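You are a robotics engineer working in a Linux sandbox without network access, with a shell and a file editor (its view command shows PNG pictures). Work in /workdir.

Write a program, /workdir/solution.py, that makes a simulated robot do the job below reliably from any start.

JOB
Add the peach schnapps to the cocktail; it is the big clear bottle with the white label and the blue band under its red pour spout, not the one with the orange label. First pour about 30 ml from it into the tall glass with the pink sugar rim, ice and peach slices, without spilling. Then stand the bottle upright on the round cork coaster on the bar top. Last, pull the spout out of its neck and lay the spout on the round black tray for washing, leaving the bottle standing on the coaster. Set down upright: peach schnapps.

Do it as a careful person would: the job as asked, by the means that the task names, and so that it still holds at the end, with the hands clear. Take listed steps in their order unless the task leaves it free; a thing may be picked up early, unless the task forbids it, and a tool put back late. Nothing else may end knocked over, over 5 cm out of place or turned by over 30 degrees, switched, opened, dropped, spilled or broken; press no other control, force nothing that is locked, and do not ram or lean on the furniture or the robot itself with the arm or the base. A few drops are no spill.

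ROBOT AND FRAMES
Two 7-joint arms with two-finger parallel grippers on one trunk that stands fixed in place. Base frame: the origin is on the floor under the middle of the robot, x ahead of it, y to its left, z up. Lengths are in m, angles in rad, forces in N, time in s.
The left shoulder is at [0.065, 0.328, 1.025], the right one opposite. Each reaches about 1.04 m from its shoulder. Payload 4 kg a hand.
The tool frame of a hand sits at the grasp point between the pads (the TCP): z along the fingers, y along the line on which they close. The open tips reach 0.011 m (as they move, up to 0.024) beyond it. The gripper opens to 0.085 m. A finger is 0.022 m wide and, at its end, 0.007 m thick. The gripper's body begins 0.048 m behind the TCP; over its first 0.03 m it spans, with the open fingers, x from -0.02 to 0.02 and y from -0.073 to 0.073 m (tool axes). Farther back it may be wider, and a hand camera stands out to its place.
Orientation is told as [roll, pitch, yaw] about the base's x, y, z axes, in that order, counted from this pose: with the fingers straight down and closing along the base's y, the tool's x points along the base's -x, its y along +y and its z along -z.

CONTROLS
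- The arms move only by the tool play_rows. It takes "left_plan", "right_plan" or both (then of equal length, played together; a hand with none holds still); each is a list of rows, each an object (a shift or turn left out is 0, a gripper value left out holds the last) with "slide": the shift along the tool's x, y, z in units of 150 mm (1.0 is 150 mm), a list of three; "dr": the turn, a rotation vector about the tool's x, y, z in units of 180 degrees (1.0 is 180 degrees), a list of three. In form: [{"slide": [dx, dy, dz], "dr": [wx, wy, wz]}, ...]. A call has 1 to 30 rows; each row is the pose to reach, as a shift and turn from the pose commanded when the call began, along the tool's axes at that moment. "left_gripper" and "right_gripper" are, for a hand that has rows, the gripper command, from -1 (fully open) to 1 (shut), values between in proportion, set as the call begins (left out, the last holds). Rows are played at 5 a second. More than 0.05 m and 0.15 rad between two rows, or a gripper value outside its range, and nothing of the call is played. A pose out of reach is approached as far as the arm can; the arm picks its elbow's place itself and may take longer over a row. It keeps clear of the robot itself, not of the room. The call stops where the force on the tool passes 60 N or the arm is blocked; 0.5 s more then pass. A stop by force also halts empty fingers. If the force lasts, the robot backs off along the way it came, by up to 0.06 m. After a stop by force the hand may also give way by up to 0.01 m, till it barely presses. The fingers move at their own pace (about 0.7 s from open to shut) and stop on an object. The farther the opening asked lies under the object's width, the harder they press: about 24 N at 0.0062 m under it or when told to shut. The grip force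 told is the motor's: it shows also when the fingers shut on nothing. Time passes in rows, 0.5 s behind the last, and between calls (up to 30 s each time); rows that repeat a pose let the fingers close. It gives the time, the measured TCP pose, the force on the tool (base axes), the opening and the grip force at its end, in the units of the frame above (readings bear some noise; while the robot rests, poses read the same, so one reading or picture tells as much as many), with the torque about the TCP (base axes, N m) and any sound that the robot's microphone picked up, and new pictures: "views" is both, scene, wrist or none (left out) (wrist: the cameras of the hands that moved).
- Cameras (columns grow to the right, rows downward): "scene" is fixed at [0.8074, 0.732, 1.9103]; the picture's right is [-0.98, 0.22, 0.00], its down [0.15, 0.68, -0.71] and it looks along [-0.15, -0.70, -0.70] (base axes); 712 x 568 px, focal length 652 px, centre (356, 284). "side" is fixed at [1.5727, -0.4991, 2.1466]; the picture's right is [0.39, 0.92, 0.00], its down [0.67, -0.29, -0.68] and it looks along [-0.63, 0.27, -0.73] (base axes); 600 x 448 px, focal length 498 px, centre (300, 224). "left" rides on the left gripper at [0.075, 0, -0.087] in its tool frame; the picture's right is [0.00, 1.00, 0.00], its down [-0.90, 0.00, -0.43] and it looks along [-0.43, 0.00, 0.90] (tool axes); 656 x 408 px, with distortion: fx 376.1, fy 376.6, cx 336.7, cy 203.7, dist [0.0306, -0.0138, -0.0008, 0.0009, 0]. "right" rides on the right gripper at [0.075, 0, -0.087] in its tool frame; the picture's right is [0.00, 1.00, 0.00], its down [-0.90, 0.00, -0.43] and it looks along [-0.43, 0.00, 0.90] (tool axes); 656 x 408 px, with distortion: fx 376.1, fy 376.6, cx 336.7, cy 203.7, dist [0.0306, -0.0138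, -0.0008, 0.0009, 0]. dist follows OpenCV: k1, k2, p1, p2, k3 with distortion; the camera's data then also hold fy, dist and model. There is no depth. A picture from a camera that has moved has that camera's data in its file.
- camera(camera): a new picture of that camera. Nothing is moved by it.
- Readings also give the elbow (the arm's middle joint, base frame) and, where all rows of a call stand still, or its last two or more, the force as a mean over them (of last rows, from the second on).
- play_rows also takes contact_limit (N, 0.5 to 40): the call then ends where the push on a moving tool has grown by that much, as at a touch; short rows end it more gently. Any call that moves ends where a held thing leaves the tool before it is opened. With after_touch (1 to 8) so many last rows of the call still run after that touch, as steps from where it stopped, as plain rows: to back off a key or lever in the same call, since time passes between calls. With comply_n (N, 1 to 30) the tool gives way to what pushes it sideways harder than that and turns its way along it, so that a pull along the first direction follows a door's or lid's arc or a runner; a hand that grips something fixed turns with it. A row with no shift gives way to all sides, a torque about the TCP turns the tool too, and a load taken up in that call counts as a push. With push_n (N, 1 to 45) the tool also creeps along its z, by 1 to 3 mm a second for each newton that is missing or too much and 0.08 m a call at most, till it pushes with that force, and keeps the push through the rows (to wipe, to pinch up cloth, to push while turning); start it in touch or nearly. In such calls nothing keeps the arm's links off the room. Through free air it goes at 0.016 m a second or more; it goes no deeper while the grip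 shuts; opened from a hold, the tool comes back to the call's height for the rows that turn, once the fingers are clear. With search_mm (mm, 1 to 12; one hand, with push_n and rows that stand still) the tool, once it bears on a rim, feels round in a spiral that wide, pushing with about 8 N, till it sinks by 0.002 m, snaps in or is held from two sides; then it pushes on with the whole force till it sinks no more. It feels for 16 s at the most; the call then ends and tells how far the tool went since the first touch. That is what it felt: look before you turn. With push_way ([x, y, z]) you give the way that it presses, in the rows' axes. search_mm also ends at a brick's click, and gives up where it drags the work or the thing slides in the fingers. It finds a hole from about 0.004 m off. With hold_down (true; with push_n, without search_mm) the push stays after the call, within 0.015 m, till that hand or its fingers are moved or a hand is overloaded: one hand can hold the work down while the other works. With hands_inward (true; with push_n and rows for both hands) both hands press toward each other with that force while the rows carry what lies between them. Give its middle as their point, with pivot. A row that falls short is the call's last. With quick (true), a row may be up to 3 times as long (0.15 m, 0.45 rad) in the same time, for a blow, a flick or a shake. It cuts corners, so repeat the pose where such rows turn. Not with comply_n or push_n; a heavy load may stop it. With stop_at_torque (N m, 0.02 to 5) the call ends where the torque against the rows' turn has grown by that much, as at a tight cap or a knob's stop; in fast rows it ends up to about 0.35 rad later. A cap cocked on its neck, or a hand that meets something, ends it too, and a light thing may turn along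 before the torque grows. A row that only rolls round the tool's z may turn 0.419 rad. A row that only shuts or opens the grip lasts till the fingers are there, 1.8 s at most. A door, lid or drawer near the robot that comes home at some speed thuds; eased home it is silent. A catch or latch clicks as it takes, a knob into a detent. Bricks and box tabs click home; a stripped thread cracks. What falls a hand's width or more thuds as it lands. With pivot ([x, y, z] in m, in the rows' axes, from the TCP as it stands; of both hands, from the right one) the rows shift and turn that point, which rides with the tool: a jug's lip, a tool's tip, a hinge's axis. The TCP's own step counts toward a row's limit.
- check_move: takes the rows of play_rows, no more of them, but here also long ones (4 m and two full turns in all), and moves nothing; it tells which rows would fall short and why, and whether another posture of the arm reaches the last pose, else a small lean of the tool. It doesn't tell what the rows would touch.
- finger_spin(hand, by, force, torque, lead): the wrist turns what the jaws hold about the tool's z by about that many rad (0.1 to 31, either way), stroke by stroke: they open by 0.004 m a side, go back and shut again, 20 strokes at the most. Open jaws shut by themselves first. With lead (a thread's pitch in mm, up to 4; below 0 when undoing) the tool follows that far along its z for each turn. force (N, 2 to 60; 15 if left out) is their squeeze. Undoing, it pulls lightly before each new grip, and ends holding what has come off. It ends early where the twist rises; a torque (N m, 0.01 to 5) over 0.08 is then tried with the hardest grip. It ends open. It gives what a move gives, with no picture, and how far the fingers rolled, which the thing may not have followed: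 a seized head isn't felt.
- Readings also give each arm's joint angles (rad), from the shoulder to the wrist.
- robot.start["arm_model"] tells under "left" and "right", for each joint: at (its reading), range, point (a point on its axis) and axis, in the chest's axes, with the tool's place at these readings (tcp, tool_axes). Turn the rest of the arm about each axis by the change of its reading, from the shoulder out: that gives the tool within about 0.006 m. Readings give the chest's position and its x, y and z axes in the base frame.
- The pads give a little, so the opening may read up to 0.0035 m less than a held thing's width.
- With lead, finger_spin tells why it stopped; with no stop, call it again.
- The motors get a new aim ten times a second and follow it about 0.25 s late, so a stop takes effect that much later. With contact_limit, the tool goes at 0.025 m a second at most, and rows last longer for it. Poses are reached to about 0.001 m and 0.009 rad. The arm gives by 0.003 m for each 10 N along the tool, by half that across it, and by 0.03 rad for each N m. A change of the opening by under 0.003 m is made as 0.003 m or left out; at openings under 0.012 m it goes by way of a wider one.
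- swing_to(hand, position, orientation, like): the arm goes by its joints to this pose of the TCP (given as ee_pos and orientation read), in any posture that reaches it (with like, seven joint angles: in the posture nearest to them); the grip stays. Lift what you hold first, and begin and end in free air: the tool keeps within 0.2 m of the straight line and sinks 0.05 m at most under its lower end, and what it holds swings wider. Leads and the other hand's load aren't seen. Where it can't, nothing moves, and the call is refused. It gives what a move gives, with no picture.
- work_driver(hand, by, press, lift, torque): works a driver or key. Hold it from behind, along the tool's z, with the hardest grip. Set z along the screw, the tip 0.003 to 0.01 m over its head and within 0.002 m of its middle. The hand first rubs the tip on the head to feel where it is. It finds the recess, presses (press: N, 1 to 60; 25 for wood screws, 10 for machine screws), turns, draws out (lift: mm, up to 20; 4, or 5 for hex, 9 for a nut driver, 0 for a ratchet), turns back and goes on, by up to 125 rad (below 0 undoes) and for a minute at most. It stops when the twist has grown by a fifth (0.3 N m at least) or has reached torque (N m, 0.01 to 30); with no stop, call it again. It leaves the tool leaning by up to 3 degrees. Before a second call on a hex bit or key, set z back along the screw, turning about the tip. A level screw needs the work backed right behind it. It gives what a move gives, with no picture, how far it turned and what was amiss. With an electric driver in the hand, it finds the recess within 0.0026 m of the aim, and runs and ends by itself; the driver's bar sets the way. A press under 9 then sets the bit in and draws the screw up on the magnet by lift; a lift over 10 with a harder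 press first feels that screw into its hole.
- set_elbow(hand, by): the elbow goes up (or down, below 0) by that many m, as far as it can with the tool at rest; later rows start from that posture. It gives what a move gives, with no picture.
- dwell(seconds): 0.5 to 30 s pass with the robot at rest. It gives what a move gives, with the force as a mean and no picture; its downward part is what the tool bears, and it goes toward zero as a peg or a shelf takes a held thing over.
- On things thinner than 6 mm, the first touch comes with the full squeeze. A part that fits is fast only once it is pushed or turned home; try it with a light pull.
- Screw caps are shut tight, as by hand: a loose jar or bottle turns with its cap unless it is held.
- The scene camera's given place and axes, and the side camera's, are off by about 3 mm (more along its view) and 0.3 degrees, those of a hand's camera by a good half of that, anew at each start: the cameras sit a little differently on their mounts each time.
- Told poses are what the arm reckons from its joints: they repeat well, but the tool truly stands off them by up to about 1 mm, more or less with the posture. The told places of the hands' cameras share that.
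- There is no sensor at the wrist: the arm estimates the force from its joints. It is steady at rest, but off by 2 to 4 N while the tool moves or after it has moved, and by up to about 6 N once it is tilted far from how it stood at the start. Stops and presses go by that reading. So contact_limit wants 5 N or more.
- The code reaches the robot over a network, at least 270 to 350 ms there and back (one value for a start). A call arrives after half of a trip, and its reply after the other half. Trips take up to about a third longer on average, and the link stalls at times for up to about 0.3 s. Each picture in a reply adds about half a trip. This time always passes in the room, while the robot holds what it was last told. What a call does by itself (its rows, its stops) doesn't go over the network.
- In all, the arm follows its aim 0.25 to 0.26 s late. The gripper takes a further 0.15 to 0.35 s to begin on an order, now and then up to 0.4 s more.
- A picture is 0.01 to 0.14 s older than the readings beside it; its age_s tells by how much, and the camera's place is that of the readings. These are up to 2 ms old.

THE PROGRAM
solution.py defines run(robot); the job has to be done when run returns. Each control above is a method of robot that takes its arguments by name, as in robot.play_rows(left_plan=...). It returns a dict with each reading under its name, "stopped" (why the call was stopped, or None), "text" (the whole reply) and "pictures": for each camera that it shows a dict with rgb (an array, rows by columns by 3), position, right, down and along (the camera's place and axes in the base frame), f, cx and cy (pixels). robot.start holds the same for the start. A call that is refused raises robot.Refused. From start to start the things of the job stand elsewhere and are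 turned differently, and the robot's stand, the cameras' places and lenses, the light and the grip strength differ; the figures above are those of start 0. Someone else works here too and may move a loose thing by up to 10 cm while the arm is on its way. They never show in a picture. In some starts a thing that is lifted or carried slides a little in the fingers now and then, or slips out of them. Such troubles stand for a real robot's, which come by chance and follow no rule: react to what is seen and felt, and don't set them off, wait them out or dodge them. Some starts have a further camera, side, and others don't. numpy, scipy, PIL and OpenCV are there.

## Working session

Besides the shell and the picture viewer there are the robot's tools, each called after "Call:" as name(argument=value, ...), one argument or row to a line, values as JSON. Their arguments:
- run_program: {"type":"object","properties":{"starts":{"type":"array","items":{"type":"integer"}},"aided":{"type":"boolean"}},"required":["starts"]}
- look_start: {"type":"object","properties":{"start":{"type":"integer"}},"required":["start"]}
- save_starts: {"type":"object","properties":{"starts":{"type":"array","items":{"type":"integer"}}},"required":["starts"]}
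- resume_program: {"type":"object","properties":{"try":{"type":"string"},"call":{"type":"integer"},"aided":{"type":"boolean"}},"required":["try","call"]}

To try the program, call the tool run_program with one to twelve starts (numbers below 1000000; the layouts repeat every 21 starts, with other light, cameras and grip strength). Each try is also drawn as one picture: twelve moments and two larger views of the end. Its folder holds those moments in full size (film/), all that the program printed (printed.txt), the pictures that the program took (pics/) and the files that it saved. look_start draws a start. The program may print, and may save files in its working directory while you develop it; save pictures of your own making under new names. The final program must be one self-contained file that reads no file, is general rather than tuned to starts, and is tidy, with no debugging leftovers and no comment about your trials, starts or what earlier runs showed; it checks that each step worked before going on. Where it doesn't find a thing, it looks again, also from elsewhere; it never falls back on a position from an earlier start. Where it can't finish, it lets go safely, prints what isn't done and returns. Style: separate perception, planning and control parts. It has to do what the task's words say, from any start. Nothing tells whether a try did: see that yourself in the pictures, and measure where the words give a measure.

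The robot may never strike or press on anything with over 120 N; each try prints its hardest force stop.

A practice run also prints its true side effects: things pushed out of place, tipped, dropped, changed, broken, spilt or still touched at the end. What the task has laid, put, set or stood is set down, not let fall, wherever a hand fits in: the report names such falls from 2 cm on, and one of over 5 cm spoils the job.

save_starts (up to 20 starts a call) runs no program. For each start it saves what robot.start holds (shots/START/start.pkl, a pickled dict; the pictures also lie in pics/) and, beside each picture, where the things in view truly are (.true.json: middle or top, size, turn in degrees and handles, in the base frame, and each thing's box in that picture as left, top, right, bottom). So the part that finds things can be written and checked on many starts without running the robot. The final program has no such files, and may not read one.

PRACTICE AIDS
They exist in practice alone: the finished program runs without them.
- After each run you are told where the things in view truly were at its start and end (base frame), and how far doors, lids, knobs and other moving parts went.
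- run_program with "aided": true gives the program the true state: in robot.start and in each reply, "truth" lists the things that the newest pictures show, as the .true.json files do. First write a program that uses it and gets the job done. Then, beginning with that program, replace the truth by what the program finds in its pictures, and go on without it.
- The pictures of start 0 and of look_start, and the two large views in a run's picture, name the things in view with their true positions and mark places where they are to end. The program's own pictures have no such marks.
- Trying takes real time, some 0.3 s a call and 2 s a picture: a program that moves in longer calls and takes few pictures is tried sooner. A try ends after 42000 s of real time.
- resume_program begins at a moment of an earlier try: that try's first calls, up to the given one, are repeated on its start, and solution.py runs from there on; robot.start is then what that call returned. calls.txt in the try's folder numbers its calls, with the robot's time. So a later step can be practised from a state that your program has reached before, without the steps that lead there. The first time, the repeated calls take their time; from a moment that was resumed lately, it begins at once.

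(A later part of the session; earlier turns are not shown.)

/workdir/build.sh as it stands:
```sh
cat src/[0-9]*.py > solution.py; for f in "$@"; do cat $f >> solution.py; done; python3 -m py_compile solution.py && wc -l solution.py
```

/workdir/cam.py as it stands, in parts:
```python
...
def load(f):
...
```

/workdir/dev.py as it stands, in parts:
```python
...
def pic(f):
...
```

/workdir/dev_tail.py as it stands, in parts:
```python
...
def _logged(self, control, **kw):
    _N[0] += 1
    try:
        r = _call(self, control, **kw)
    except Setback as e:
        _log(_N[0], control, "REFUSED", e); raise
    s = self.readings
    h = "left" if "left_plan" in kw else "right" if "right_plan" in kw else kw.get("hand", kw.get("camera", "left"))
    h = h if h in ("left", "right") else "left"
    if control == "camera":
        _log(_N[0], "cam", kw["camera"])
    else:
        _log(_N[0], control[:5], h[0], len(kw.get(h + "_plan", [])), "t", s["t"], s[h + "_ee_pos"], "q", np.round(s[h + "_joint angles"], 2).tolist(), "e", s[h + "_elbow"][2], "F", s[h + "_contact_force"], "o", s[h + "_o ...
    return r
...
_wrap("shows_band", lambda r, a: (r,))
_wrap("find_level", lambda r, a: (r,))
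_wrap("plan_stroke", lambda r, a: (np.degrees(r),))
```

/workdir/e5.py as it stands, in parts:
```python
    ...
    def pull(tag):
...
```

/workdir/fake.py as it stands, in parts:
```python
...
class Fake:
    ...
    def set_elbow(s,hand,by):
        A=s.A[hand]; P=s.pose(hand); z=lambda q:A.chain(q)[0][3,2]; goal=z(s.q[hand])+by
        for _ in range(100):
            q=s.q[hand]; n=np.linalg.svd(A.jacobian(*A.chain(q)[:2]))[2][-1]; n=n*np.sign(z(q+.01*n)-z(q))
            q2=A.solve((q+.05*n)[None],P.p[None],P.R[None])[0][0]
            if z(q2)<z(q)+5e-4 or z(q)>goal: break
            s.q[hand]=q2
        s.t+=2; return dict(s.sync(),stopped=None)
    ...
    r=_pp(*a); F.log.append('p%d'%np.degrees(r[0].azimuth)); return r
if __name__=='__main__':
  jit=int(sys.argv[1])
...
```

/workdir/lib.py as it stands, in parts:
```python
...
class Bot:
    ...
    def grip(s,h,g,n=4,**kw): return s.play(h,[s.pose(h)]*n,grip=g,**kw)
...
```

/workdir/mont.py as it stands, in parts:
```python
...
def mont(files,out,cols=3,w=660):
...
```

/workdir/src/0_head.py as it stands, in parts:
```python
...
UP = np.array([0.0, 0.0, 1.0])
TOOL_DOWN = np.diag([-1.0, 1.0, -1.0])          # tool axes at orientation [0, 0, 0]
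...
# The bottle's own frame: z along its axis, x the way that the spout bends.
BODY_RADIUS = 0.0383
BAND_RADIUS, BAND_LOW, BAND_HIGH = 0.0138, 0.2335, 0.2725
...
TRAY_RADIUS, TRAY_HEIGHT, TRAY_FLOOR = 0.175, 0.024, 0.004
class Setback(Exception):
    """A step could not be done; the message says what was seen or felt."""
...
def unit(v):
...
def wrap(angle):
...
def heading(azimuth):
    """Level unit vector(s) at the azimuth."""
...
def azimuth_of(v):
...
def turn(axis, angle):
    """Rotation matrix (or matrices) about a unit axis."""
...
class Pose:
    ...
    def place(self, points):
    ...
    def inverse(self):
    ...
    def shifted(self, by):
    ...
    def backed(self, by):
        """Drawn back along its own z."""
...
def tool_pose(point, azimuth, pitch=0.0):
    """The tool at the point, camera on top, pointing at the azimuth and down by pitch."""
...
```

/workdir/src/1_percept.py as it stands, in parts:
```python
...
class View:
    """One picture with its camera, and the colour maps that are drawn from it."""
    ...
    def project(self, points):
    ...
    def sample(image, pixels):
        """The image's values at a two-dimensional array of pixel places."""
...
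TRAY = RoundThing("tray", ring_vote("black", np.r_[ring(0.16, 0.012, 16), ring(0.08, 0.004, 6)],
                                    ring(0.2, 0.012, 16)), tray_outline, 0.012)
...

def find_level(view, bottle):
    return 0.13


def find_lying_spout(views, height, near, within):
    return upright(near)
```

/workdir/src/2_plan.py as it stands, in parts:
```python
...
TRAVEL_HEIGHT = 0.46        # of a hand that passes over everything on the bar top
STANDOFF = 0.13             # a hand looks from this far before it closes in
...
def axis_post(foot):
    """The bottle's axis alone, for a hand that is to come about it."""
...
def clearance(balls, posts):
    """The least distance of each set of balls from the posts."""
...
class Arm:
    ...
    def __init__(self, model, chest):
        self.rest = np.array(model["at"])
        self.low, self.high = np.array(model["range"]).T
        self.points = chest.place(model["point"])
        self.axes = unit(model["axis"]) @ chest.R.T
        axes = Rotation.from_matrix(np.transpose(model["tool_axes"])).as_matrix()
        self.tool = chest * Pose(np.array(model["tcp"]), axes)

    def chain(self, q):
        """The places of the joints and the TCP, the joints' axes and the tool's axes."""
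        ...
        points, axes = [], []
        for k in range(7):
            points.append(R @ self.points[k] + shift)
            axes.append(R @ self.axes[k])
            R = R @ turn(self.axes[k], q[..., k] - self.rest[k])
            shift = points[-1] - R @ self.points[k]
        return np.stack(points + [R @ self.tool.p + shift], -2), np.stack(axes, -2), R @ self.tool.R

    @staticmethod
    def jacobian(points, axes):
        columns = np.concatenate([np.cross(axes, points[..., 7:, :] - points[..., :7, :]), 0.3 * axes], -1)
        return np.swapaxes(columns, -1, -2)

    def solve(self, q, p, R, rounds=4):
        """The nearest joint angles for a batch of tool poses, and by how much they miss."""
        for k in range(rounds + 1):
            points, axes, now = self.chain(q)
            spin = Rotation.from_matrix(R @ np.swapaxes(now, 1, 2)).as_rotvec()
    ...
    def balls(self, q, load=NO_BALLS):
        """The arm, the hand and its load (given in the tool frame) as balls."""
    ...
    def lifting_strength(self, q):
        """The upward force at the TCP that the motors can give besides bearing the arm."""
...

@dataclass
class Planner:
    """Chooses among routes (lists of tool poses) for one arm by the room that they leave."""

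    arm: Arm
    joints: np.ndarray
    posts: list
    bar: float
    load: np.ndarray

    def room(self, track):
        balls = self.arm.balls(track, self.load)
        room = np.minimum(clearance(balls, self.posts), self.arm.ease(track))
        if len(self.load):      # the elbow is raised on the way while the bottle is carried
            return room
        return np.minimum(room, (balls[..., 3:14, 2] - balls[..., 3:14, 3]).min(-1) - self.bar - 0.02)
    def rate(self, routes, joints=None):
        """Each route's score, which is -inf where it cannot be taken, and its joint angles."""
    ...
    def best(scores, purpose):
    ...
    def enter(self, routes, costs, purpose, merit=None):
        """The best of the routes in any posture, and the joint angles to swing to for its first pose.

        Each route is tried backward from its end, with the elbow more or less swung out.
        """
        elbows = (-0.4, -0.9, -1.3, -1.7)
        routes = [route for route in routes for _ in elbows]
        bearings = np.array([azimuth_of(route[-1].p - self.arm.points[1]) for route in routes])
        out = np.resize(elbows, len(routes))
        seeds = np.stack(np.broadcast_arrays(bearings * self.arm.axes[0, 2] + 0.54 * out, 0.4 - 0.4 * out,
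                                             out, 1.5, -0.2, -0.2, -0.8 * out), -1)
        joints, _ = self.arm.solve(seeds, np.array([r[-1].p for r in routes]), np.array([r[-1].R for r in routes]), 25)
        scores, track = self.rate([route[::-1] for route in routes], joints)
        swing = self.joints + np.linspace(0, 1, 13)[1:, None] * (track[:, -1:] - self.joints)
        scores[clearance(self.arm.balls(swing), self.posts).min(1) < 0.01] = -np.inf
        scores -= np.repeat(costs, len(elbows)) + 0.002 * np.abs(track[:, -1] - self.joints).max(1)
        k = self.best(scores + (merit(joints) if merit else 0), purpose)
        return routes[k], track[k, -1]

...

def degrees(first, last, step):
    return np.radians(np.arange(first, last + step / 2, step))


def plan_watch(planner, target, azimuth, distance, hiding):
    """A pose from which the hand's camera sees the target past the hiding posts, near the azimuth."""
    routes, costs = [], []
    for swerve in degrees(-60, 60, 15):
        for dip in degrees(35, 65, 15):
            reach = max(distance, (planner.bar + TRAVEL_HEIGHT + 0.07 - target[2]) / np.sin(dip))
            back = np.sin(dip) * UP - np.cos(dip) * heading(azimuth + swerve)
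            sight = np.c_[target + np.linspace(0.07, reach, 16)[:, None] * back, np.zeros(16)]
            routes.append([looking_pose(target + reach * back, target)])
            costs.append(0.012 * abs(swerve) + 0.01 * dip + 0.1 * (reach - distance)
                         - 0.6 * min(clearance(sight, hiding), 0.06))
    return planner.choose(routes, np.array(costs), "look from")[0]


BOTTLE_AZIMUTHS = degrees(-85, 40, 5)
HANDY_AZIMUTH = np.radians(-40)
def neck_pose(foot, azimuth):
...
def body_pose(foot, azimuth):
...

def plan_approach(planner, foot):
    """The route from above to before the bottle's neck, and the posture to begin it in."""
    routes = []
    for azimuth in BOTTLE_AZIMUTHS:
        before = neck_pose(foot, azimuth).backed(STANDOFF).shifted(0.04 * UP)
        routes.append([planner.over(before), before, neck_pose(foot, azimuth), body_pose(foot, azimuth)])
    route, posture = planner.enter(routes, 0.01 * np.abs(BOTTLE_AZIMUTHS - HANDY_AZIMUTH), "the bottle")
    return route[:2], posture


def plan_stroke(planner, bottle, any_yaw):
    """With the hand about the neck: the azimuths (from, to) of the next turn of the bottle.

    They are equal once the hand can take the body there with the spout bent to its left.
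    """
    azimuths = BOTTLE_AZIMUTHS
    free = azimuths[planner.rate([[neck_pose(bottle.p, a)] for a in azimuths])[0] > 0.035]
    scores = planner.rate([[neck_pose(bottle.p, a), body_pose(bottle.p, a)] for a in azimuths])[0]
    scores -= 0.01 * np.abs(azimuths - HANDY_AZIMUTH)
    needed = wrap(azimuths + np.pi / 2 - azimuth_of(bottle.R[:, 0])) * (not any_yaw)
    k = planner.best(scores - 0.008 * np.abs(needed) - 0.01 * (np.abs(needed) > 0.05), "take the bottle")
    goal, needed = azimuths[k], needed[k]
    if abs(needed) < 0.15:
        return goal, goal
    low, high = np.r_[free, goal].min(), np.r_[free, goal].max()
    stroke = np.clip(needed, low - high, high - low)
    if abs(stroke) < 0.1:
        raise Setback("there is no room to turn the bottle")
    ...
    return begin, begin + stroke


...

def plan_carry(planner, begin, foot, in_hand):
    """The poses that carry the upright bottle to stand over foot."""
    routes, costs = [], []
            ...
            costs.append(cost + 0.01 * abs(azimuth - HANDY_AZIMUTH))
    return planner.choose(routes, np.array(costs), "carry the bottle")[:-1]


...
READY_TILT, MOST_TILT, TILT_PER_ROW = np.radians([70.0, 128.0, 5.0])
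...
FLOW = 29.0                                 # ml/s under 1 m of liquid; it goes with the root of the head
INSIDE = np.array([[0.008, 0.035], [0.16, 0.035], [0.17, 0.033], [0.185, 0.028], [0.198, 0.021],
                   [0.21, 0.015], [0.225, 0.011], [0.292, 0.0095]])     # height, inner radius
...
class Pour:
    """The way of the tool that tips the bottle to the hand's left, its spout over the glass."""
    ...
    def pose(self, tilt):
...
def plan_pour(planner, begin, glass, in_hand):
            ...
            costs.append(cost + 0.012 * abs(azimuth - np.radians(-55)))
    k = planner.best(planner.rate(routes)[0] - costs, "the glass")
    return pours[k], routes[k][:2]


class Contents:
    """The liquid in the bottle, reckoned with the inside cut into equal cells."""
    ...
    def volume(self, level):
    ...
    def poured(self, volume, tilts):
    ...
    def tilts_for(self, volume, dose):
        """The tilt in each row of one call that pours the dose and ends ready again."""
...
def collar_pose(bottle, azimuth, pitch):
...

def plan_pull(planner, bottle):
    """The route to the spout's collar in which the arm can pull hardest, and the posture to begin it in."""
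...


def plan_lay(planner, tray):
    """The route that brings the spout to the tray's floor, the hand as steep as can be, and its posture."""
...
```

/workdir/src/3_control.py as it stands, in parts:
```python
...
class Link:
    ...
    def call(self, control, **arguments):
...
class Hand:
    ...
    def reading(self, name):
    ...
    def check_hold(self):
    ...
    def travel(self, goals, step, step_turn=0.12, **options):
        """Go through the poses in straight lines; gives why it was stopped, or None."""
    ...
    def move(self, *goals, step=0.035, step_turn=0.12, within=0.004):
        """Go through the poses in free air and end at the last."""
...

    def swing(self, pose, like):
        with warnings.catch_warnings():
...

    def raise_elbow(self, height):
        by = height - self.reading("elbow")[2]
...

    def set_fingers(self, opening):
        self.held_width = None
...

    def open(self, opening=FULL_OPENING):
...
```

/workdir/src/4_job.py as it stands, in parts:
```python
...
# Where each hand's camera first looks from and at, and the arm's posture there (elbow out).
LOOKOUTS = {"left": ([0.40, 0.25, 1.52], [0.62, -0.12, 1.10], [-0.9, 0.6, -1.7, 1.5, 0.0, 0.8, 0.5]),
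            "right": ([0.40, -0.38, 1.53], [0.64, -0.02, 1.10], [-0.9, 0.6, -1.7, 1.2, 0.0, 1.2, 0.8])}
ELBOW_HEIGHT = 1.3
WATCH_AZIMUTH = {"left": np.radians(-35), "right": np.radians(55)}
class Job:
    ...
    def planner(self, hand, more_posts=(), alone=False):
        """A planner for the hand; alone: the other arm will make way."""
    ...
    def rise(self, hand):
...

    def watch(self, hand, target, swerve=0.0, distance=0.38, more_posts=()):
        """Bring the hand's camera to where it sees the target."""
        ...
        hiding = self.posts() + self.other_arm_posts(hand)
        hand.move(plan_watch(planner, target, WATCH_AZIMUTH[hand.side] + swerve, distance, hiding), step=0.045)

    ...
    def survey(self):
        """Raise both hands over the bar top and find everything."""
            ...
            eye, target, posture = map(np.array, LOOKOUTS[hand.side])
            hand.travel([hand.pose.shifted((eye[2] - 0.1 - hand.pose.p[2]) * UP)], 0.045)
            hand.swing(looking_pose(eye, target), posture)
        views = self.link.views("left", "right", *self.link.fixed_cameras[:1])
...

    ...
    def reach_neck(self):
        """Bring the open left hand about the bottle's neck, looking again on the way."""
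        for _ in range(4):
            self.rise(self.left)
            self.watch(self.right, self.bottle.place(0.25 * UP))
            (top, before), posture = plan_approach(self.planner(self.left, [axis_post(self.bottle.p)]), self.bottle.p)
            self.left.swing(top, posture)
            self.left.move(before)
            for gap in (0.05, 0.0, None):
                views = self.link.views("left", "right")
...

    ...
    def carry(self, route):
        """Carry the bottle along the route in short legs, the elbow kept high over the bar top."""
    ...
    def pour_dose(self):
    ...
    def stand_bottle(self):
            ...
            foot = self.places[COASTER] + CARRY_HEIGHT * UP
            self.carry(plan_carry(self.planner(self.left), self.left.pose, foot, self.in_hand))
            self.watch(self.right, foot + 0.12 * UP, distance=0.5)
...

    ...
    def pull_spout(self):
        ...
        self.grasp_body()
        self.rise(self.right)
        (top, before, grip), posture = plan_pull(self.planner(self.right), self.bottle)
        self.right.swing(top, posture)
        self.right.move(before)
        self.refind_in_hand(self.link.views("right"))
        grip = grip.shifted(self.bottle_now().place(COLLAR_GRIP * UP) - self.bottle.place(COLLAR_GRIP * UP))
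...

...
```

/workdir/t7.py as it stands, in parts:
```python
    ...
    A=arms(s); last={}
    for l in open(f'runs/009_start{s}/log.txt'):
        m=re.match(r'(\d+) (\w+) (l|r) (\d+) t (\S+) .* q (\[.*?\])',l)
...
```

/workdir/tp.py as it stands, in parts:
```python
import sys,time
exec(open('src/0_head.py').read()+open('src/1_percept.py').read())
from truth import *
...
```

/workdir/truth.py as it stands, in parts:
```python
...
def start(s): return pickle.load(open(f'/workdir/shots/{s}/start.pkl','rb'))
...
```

View /workdir/tmp/a.png

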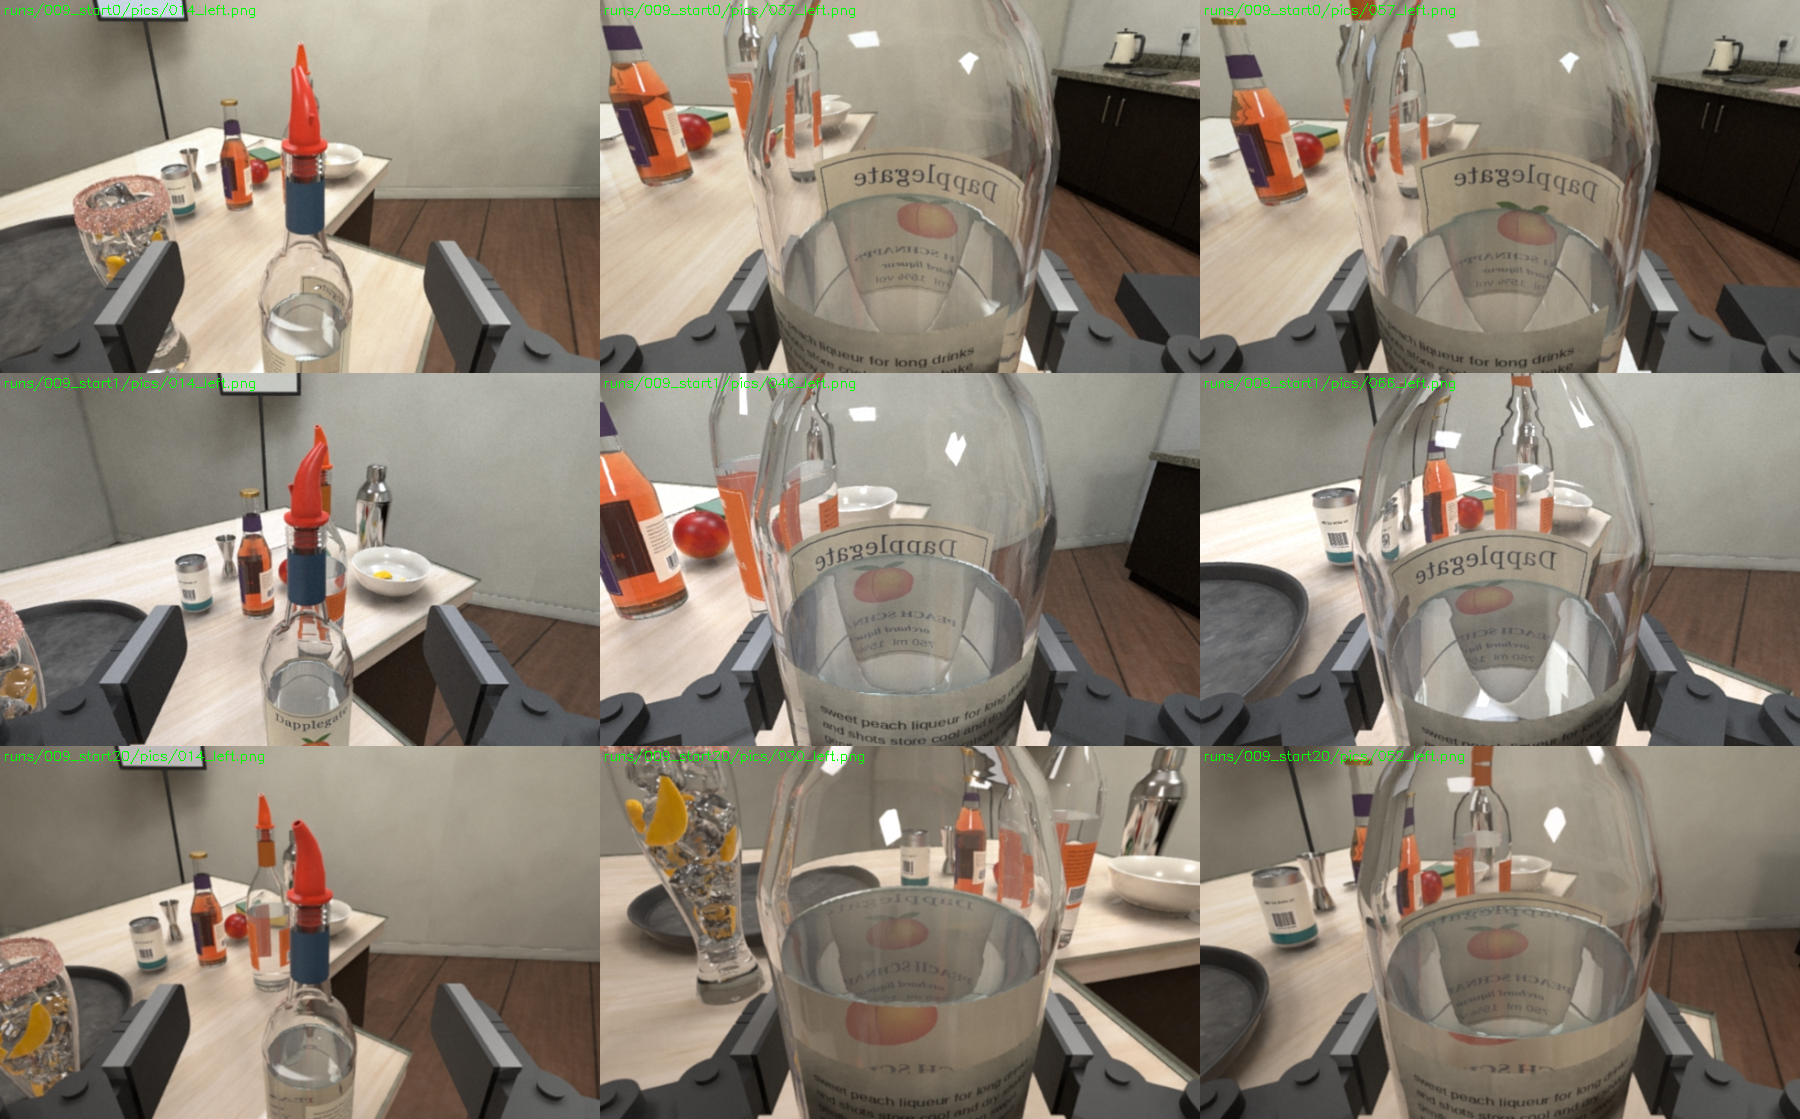

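```bash
cd /workdir && cat > lev.py <<'E'
exec(open('dev.py').read())
import pickle
def level_cases(run):
    L=pickle.load(open(run+'/log.pkl','rb')); lines=open(run+'/log.txt').read().split('\n')
    cams=[int(l.split()[0]) for l in lines if l.endswith('cam left')]; files=sorted(glob.glob(run+'/pics/*left.png'))[1:]
    for n,name,a,r in L:
        if name=='find_level': yield files[cams.index(n)],Pose(*a[1]),r
def unwrap(v,B,r=.035):
    az=azimuth_of(B.inverse().place(v.eye))+np.pi; th=az+np.radians(np.arange(70,-70.1,-1)); z=np.arange(.18,.07,-.00025)
    return v.sample(v.rgb,v.project(B.place(r*heading(th)[None]+z[:,None,None]*UP))),z
if __name__=='__main__':
    ims=[]
    for run in sys.argv[1:]:
        for f,B,r in level_cases(run):
            im,z=unwrap(View(pic(f)),B); R,G,Bl=cv2.split(im+4); t=np.log(G*Bl/R/R)/2
            t=np.clip((t-np.median(t))*900+128,0,255)
            a=np.hstack([np.clip(im[...,::-1]*1.4,0,255),np.dstack([t]*3)]).astype(np.uint8).copy()
            for k in range(0,440,40): a[k,:5]=(0,255,0)
            ims.append(a)
    mont(ims,'tmp/a.png',6,282)
E
python3 lev.py runs/009_start{0,1,20}
```

```text
(no output)
```

View /workdir/tmp/a.png

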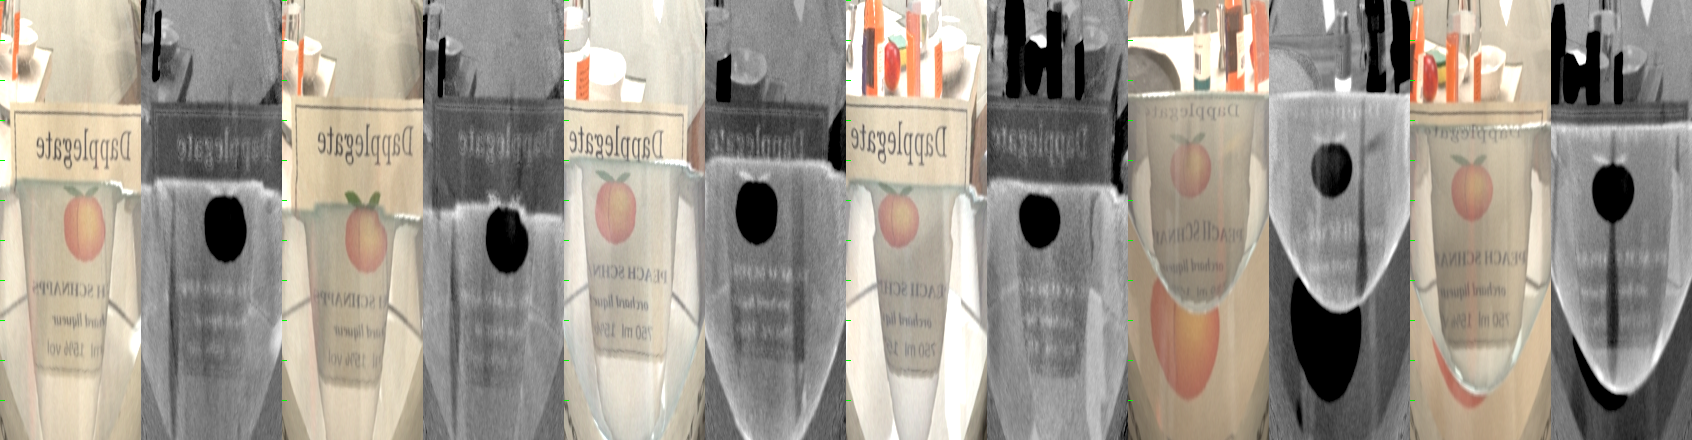

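```bash
cd /workdir && python3 - <<'E'
s=open('src/1_percept.py').read()
a=s.index('def find_level'); b=s.index('def find_lying_spout')
s=s[:a]+'''def find_level(view, bottle):
    """The liquid's height in the upright, held bottle, or None.

    Seen from the holding hand, the surface meets the far wall in a thin teal line.
    """
    step = 0.00025
    heights = np.arange(0.175, 0.075, -step)
    spokes = heading(azimuth_of(-bottle.inverse().place(view.eye)) + np.linspace(-0.85, 0.85, 61))
    wall = view.sample(view.rgb, view.project(bottle.place(INNER_RADIUS * spokes + heights[:, None, None] * UP)))
    r, g, b = cv2.split(cv2.GaussianBlur(wall, (0, 0), 1.2) + 4)
    teal = np.log(g * b / r ** 2) / 2
    line = np.clip(teal - np.roll(teal, 9, 0), 0, 0.09) + np.clip(teal - np.roll(teal, -9, 0), -0.01, 0.04)
    line[:9] = line[-9:] = 0
    strength = np.percentile(cv2.dilate(line, np.ones((11, 1))), 35, axis=1)
    middle = int(np.clip(strength.argmax(), 14, len(heights) - 15))
    if strength[middle] < 0.03:
        return None
    return float(np.median(heights[middle - 14 + line[middle - 14:middle + 15].argmax(0)]))


'''+s[b:]
open('src/1_percept.py','w').write(s)
s=open('src/0_head.py').read()
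s=s.replace("BODY_RADIUS = 0.0383","BODY_RADIUS, INNER_RADIUS = 0.0383, 0.035")
open('src/0_head.py','w').write(s)

s=open('src/2_plan.py').read()
s=s.replace("[[0.008, 0.035], [0.16, 0.035],","[[0.008, INNER_RADIUS], [0.16, INNER_RADIUS],")
a=s.index('@dataclass\nclass Planner:'); b=s.index('    arm: Arm')
s=s[:a]+'''@dataclass
class Ways:
    """Routes (equally long lists of tool poses) to choose from, each with a cost."""

    purpose: str
    routes: list
    costs: list
    strength_wanted: float = 0.0    # N of upward force at the route's end


@dataclass
class Planner:
    """Chooses among routes for one arm by the room that they leave."""

'''+s[b:]
a=s.index('    @staticmethod\n    def best'); b=s.index('def degrees(')
s=s[:a]+'''    def best(self, ways, scores, ends):
        scores = scores + 0.002 * np.minimum(self.arm.lifting_strength(ends), ways.strength_wanted)
        if not np.isfinite(scores).any():
            raise Setback(f"there is no free way to {ways.purpose}")
        return int(np.argmax(scores))

    def choose(self, ways):
        """The number of the best route from where the arm is."""
        scores, track = self.rate(ways.routes)
        return self.best(ways, scores - ways.costs, track[:, -1])

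    def route(self, ways):
        return ways.routes[self.choose(ways)]

    def entry(self, ways):
        """The first pose of the route that is best in any posture, and that posture.

        Each route is tried backward from its end, with the elbow more or less swung out.
        """
        elbows = (-0.4, -0.9, -1.3, -1.7)
        routes = [route for route in ways.routes for _ in elbows]
        bearings = np.array([azimuth_of(route[-1].p - self.arm.points[1]) for route in routes])
        out = np.resize(elbows, len(routes))
        seeds = np.stack(np.broadcast_arrays(bearings * self.arm.axes[0, 2] + 0.54 * out, 0.4 - 0.4 * out,
                                             out, 1.5, -0.2, -0.2, -0.8 * out), -1)
        ends, _ = self.arm.solve(seeds, np.array([r[-1].p for r in routes]), np.array([r[-1].R for r in routes]), 25)
        scores, track = self.rate([route[::-1] for route in routes], ends)
        swing = self.joints + np.linspace(0, 1, 13)[1:, None] * (track[:, -1:] - self.joints)
        scores[clearance(self.arm.balls(swing), self.posts).min(1) < 0.01] = -np.inf
        scores -= np.repeat(ways.costs, len(elbows)) + 0.002 * np.abs(track[:, -1] - self.joints).max(1)
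        k = self.best(ways, scores, ends)
        return routes[k][0], track[k, -1]


def over(pose, bar):
    """The pose raised to where the hand passes over everything."""
    return pose.shifted(max(bar + TRAVEL_HEIGHT - pose.p[2], 0) * UP)


'''+s[b:]
s=s.replace('''def plan_watch(planner, target, azimuth, distance, hiding):
    """A pose from which the hand's camera sees the target past the hiding posts, near the azimuth."""''','''def ways_to_watch(target, bar, azimuth, distance, hiding):
    """To poses from which the hand's camera sees the target past the hiding posts, near the azimuth."""''')
s=s.replace("(planner.bar + TRAVEL_HEIGHT + 0.07","(bar + TRAVEL_HEIGHT + 0.07").replace('''    return planner.choose(routes, np.array(costs), "look from")[0]''','''    return Ways("a place to look from", routes, costs)''')
a=s.index('def plan_approach'); b=s.index('def plan_stroke')
s=s[:a]+'''def ways_to_bottle(foot, bar):
    """From above to before the bottle's neck, about the neck, and down to the body."""
    routes = []
    for azimuth in BOTTLE_AZIMUTHS:
        before = neck_pose(foot, azimuth).backed(STANDOFF).shifted(0.04 * UP)
        routes.append([over(before, bar), before, neck_pose(foot, azimuth), body_pose(foot, azimuth)])
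    return Ways("the bottle", routes, 0.01 * np.abs(BOTTLE_AZIMUTHS - HANDY_AZIMUTH))


'''+s[b:]
s=s.replace('''    scores = planner.rate([[neck_pose(bottle.p, a), body_pose(bottle.p, a)] for a in azimuths])[0]
    scores -= 0.01 * np.abs(azimuths - HANDY_AZIMUTH)
    needed = wrap(azimuths + np.pi / 2 - azimuth_of(bottle.R[:, 0])) * (not any_yaw)
    k = planner.best(scores - 0.008 * np.abs(needed) - 0.01 * (np.abs(needed) > 0.05), "take the bottle")
''','''    needed = wrap(azimuths + np.pi / 2 - azimuth_of(bottle.R[:, 0])) * (not any_yaw)
    costs = 0.01 * np.abs(azimuths - HANDY_AZIMUTH) + 0.008 * np.abs(needed) + 0.01 * (np.abs(needed) > 0.15)
    k = planner.choose(Ways("the bottle's body", [[neck_pose(bottle.p, a), body_pose(bottle.p, a)] for a in azimuths], costs))
''')
s=s.replace('''def plan_carry(planner, begin, foot, in_hand):
    """The poses that carry the upright bottle to stand over foot."""''','''def ways_to_coaster(begin, foot, in_hand):
    """With the upright bottle round the glass to stand over foot, and the empty hand's way back."""''')
s=s.replace('''    return planner.choose(routes, np.array(costs), "carry the bottle")[:-1]''','''    return Ways("the coaster", routes, costs)''')
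s=s.replace('''planner.best(planner.rate(routes)[0] - costs, "the glass")''','''planner.choose(Ways("the glass", routes, costs))''')
a=s.index('def plan_pull')
s=s[:a]+'''def ways_to_spout(bottle, bar, shoulder):
    """From above to before the spout's collar and about it, with strength left to pull."""
    bearing = azimuth_of(bottle.p - shoulder)
    grips = [collar_pose(bottle, bearing + swerve, pitch) for swerve in degrees(-20, 50, 10) for pitch in degrees(0, 20, 10)]
    routes = [[over(grip.backed(STANDOFF), bar), grip.backed(STANDOFF), grip] for grip in grips]
    return Ways("the spout", routes, np.zeros(len(routes)), 45.0)


def ways_to_tray(tray, shoulder):
    """From above to just over the tray's floor and down to it, the hand as steep as it can be."""
    bearing = azimuth_of(tray - shoulder)
    routes, costs = [], []
    for radius, around in [(0.08, 0.0), (0.08, 0.7), (0.115, 0.0), (0.115, 0.5), (0.115, 1.0)]:
        spot = tray - radius * heading(bearing + around) + (TRAY_FLOOR + 0.025) * UP
        for swerve in degrees(-10, 20, 10):
            for pitch in degrees(20, 68, 8):
                down = tool_pose(spot, bearing + swerve, pitch)
                top = over(tool_pose(spot - 0.2 * heading(bearing + swerve), bearing + swerve, pitch / 2), tray[2])
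                routes.append([top, down.shifted(0.06 * UP).backed(0.02), down])
                costs.append(0.05 * radius + 0.01 * abs(swerve) - 0.03 * pitch)
    return Ways("the tray", routes, costs)
'''
s=s.replace("azimuth_of(route[-1].p - self.arm.points[1])","azimuth_of(route[-1].p - self.arm.shoulder)")
s=s.replace('''        self.axes = unit(model["axis"])''','''        self.shoulder = self.points[1]
        self.axes = unit(model["axis"])''')
open('src/2_plan.py','w').write(s)

s=open('src/3_control.py').read()
a=s.index('    def swing('); b=s.index('    def set_fingers')
s=s[:a]+'''    def set_elbow(self, height):
        self.link.call("set_elbow", hand=self.side, by=float(height - self.reading("elbow")[2]))
        self.check_hold()

    def keep_elbow_up(self, height):
        if self.reading("elbow")[2] < height - 0.06:
            self.set_elbow(height)

    def swing(self, pose, posture):
        """Go by the joints to the pose, and bring the elbow to where the posture has it."""
        with warnings.catch_warnings():
            warnings.simplefilter("ignore")
            orientation = Rotation.from_matrix(pose.R @ TOOL_DOWN).as_euler("xyz")
        stopped = self.link.call("swing_to", hand=self.side, position=pose.p.tolist(),
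                                 orientation=orientation.tolist(), like=list(map(float, posture)))["stopped"]
        self.check_hold()
        if stopped:
            raise Setback(f"the {self.side} arm's swing was stopped: {stopped}")
        height = self.arm.chain(posture)[0][3, 2]
        if abs(height - self.reading("elbow")[2]) > 0.015:
            self.set_elbow(height)

'''+s[b:]
open('src/3_control.py','w').write(s)

s=open('src/4_job.py').read()
s=s.replace("raise_elbow","keep_elbow_up")
s=s.replace("[-0.9, 0.6, -1.7, 1.5, 0.0, 0.8, 0.5]","[-1.6, 0.55, -2.2, 1.43, -0.3, 1.05, 0.75]").replace("[-0.9, 0.6, -1.7, 1.2, 0.0, 1.2, 0.8]","[-1.7, 0.55, -2.0, 1.22, -0.45, 1.4, 0.9]")
s=s.replace("hand.move(plan_watch(planner, target, WATCH_AZIMUTH[hand.side] + swerve, distance, hiding), step=0.045)","ways = ways_to_watch(target, self.bar, WATCH_AZIMUTH[hand.side] + swerve, distance, hiding)\n        hand.move(*planner.route(ways), step=0.045)")
s=s.replace('''    def watch(self''','''    def enter(self, hand, ways, more_posts=()):
        """Bring the hand, in a fitting posture, to the beginning of the best way; gives that route."""
        self.rise(hand)
        hand.swing(*self.planner(hand, more_posts).entry(ways))
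        route = self.planner(hand, more_posts).route(ways)
        hand.move(route[0])
        return route

    def watch(self''')
s=s.replace('''            (top, before), posture = plan_approach(self.planner(self.left, [axis_post(self.bottle.p)]), self.bottle.p)
            self.left.swing(top, posture)
            self.left.move(before)
''','''            self.left.move(self.enter(self.left, ways_to_bottle(self.bottle.p, self.bar), [axis_post(self.bottle.p)])[1])
''')
s=s.replace("self.carry(plan_carry(self.planner(self.left), self.left.pose, foot, self.in_hand))","self.carry(self.planner(self.left).route(ways_to_coaster(self.left.pose, foot, self.in_hand))[:2])")
s=s.replace('''        self.rise(self.right)
        (top, before, grip), posture = plan_pull(self.planner(self.right), self.bottle)
        self.right.swing(top, posture)
''','''        _, before, grip = self.enter(self.right, ways_to_spout(self.bottle, self.bar, self.right.arm.shoulder))
''')
s=s.replace('''        self.rise(self.right)
        for _ in range(4):
            (top, above, down), posture = plan_lay(self.planner(self.right, standing), self.places[TRAY])
            self.right.swing(top, posture)
''','''        for _ in range(4):
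            top, above, down = self.enter(self.right, ways_to_tray(self.places[TRAY], self.right.arm.shoulder), standing)
''')
s=s.replace('''            hand.travel([hand.pose.shifted((eye[2] - 0.1 - hand.pose.p[2]) * UP)], 0.045)
''','''            start = hand.pose
            raised = Pose(np.r_[start.p[:2], eye[2] - 0.1], turn((0, 1, 0), -0.8) @ start.R)
            hand.travel([start.shifted(0.13 * UP), raised], 0.045)
''')
open('src/4_job.py','w').write(s)
s=open('dev_tail.py').read()
s=s.replace('''r.get("stopped") or "",''','''(r.get("stopped") or "")[:150], np.round(kw["like"], 2).tolist() if "like" in kw else "",''')
open('dev_tail.py','w').write(s)
s=open('fake.py').read()
s=s.replace("n=n*np.sign(z(q+.01*n)-z(q))","n=n*np.sign(z(q+.01*n)-z(q))*np.sign(by)").replace("if z(q2)<z(q)+5e-4 or z(q)>goal: break","if (z(q2)-z(q))*np.sign(by)<2e-4 or (z(q)-goal)*by>0: break")
open('fake.py','w').write(s)
E
cat > x2.py <<'E'
_pose=Pour.pose
Pour.pose=lambda self,t:_pose(self,t).shifted(-0.11*min(t/READY_TILT,1)*heading(self.azimuth+np.pi/2)+0.0*UP)
_tf=Contents.tilts_for
def _t(self,v,d):
    r=_tf(self,v,d); print('vol %.0f top %.1f'%(v,np.degrees(r.max()))); return r
Contents.tilts_for=_t
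_fl=find_level
def find_level(*a):
    r=_fl(*a); print('level',r); return r or 0.13
def run(robot):
    job=Job(robot)
    try:
        job.survey(); job.pour_dose()
    except Setback as e: print('SETBACK',e)
E
bash fk.sh 0 | cut -c1-120 | grep -v " ok "; python3 - <<'E'
exec(open('/workdir/lev.py').read().split("if __name__")[0])
for s in (0,1,20):
    print([round(find_level(View(pic(f)),B),4) for f,B,r in level_cases(f'runs/009_start{s}')])
c=Contents()
for l in (.11,.13,.134,.14,.157): print(l,c.volume(l),np.degrees(c.tilts_for(c.volume(l),30).max()),c.poured(c.volume(l),c.tilts_for(c.volume(.13),30)))
E
bash build.sh dev_tail.py x2.py
```

```text
[0.1337, 0.128]
[0.1392, 0.1332]
[0.1565, 0.1477]
0.11 396.576 115.142578125 28.278731229869436
0.13 474.33600000000007 109.70507812500001 29.99590545013234
0.134 489.888 108.912109375 30.33762253220482
0.14 513.2160000000002 107.666015625 30.88754086361729
0.157 579.312 104.154296875 32.52696174118944
1404 solution.py
```

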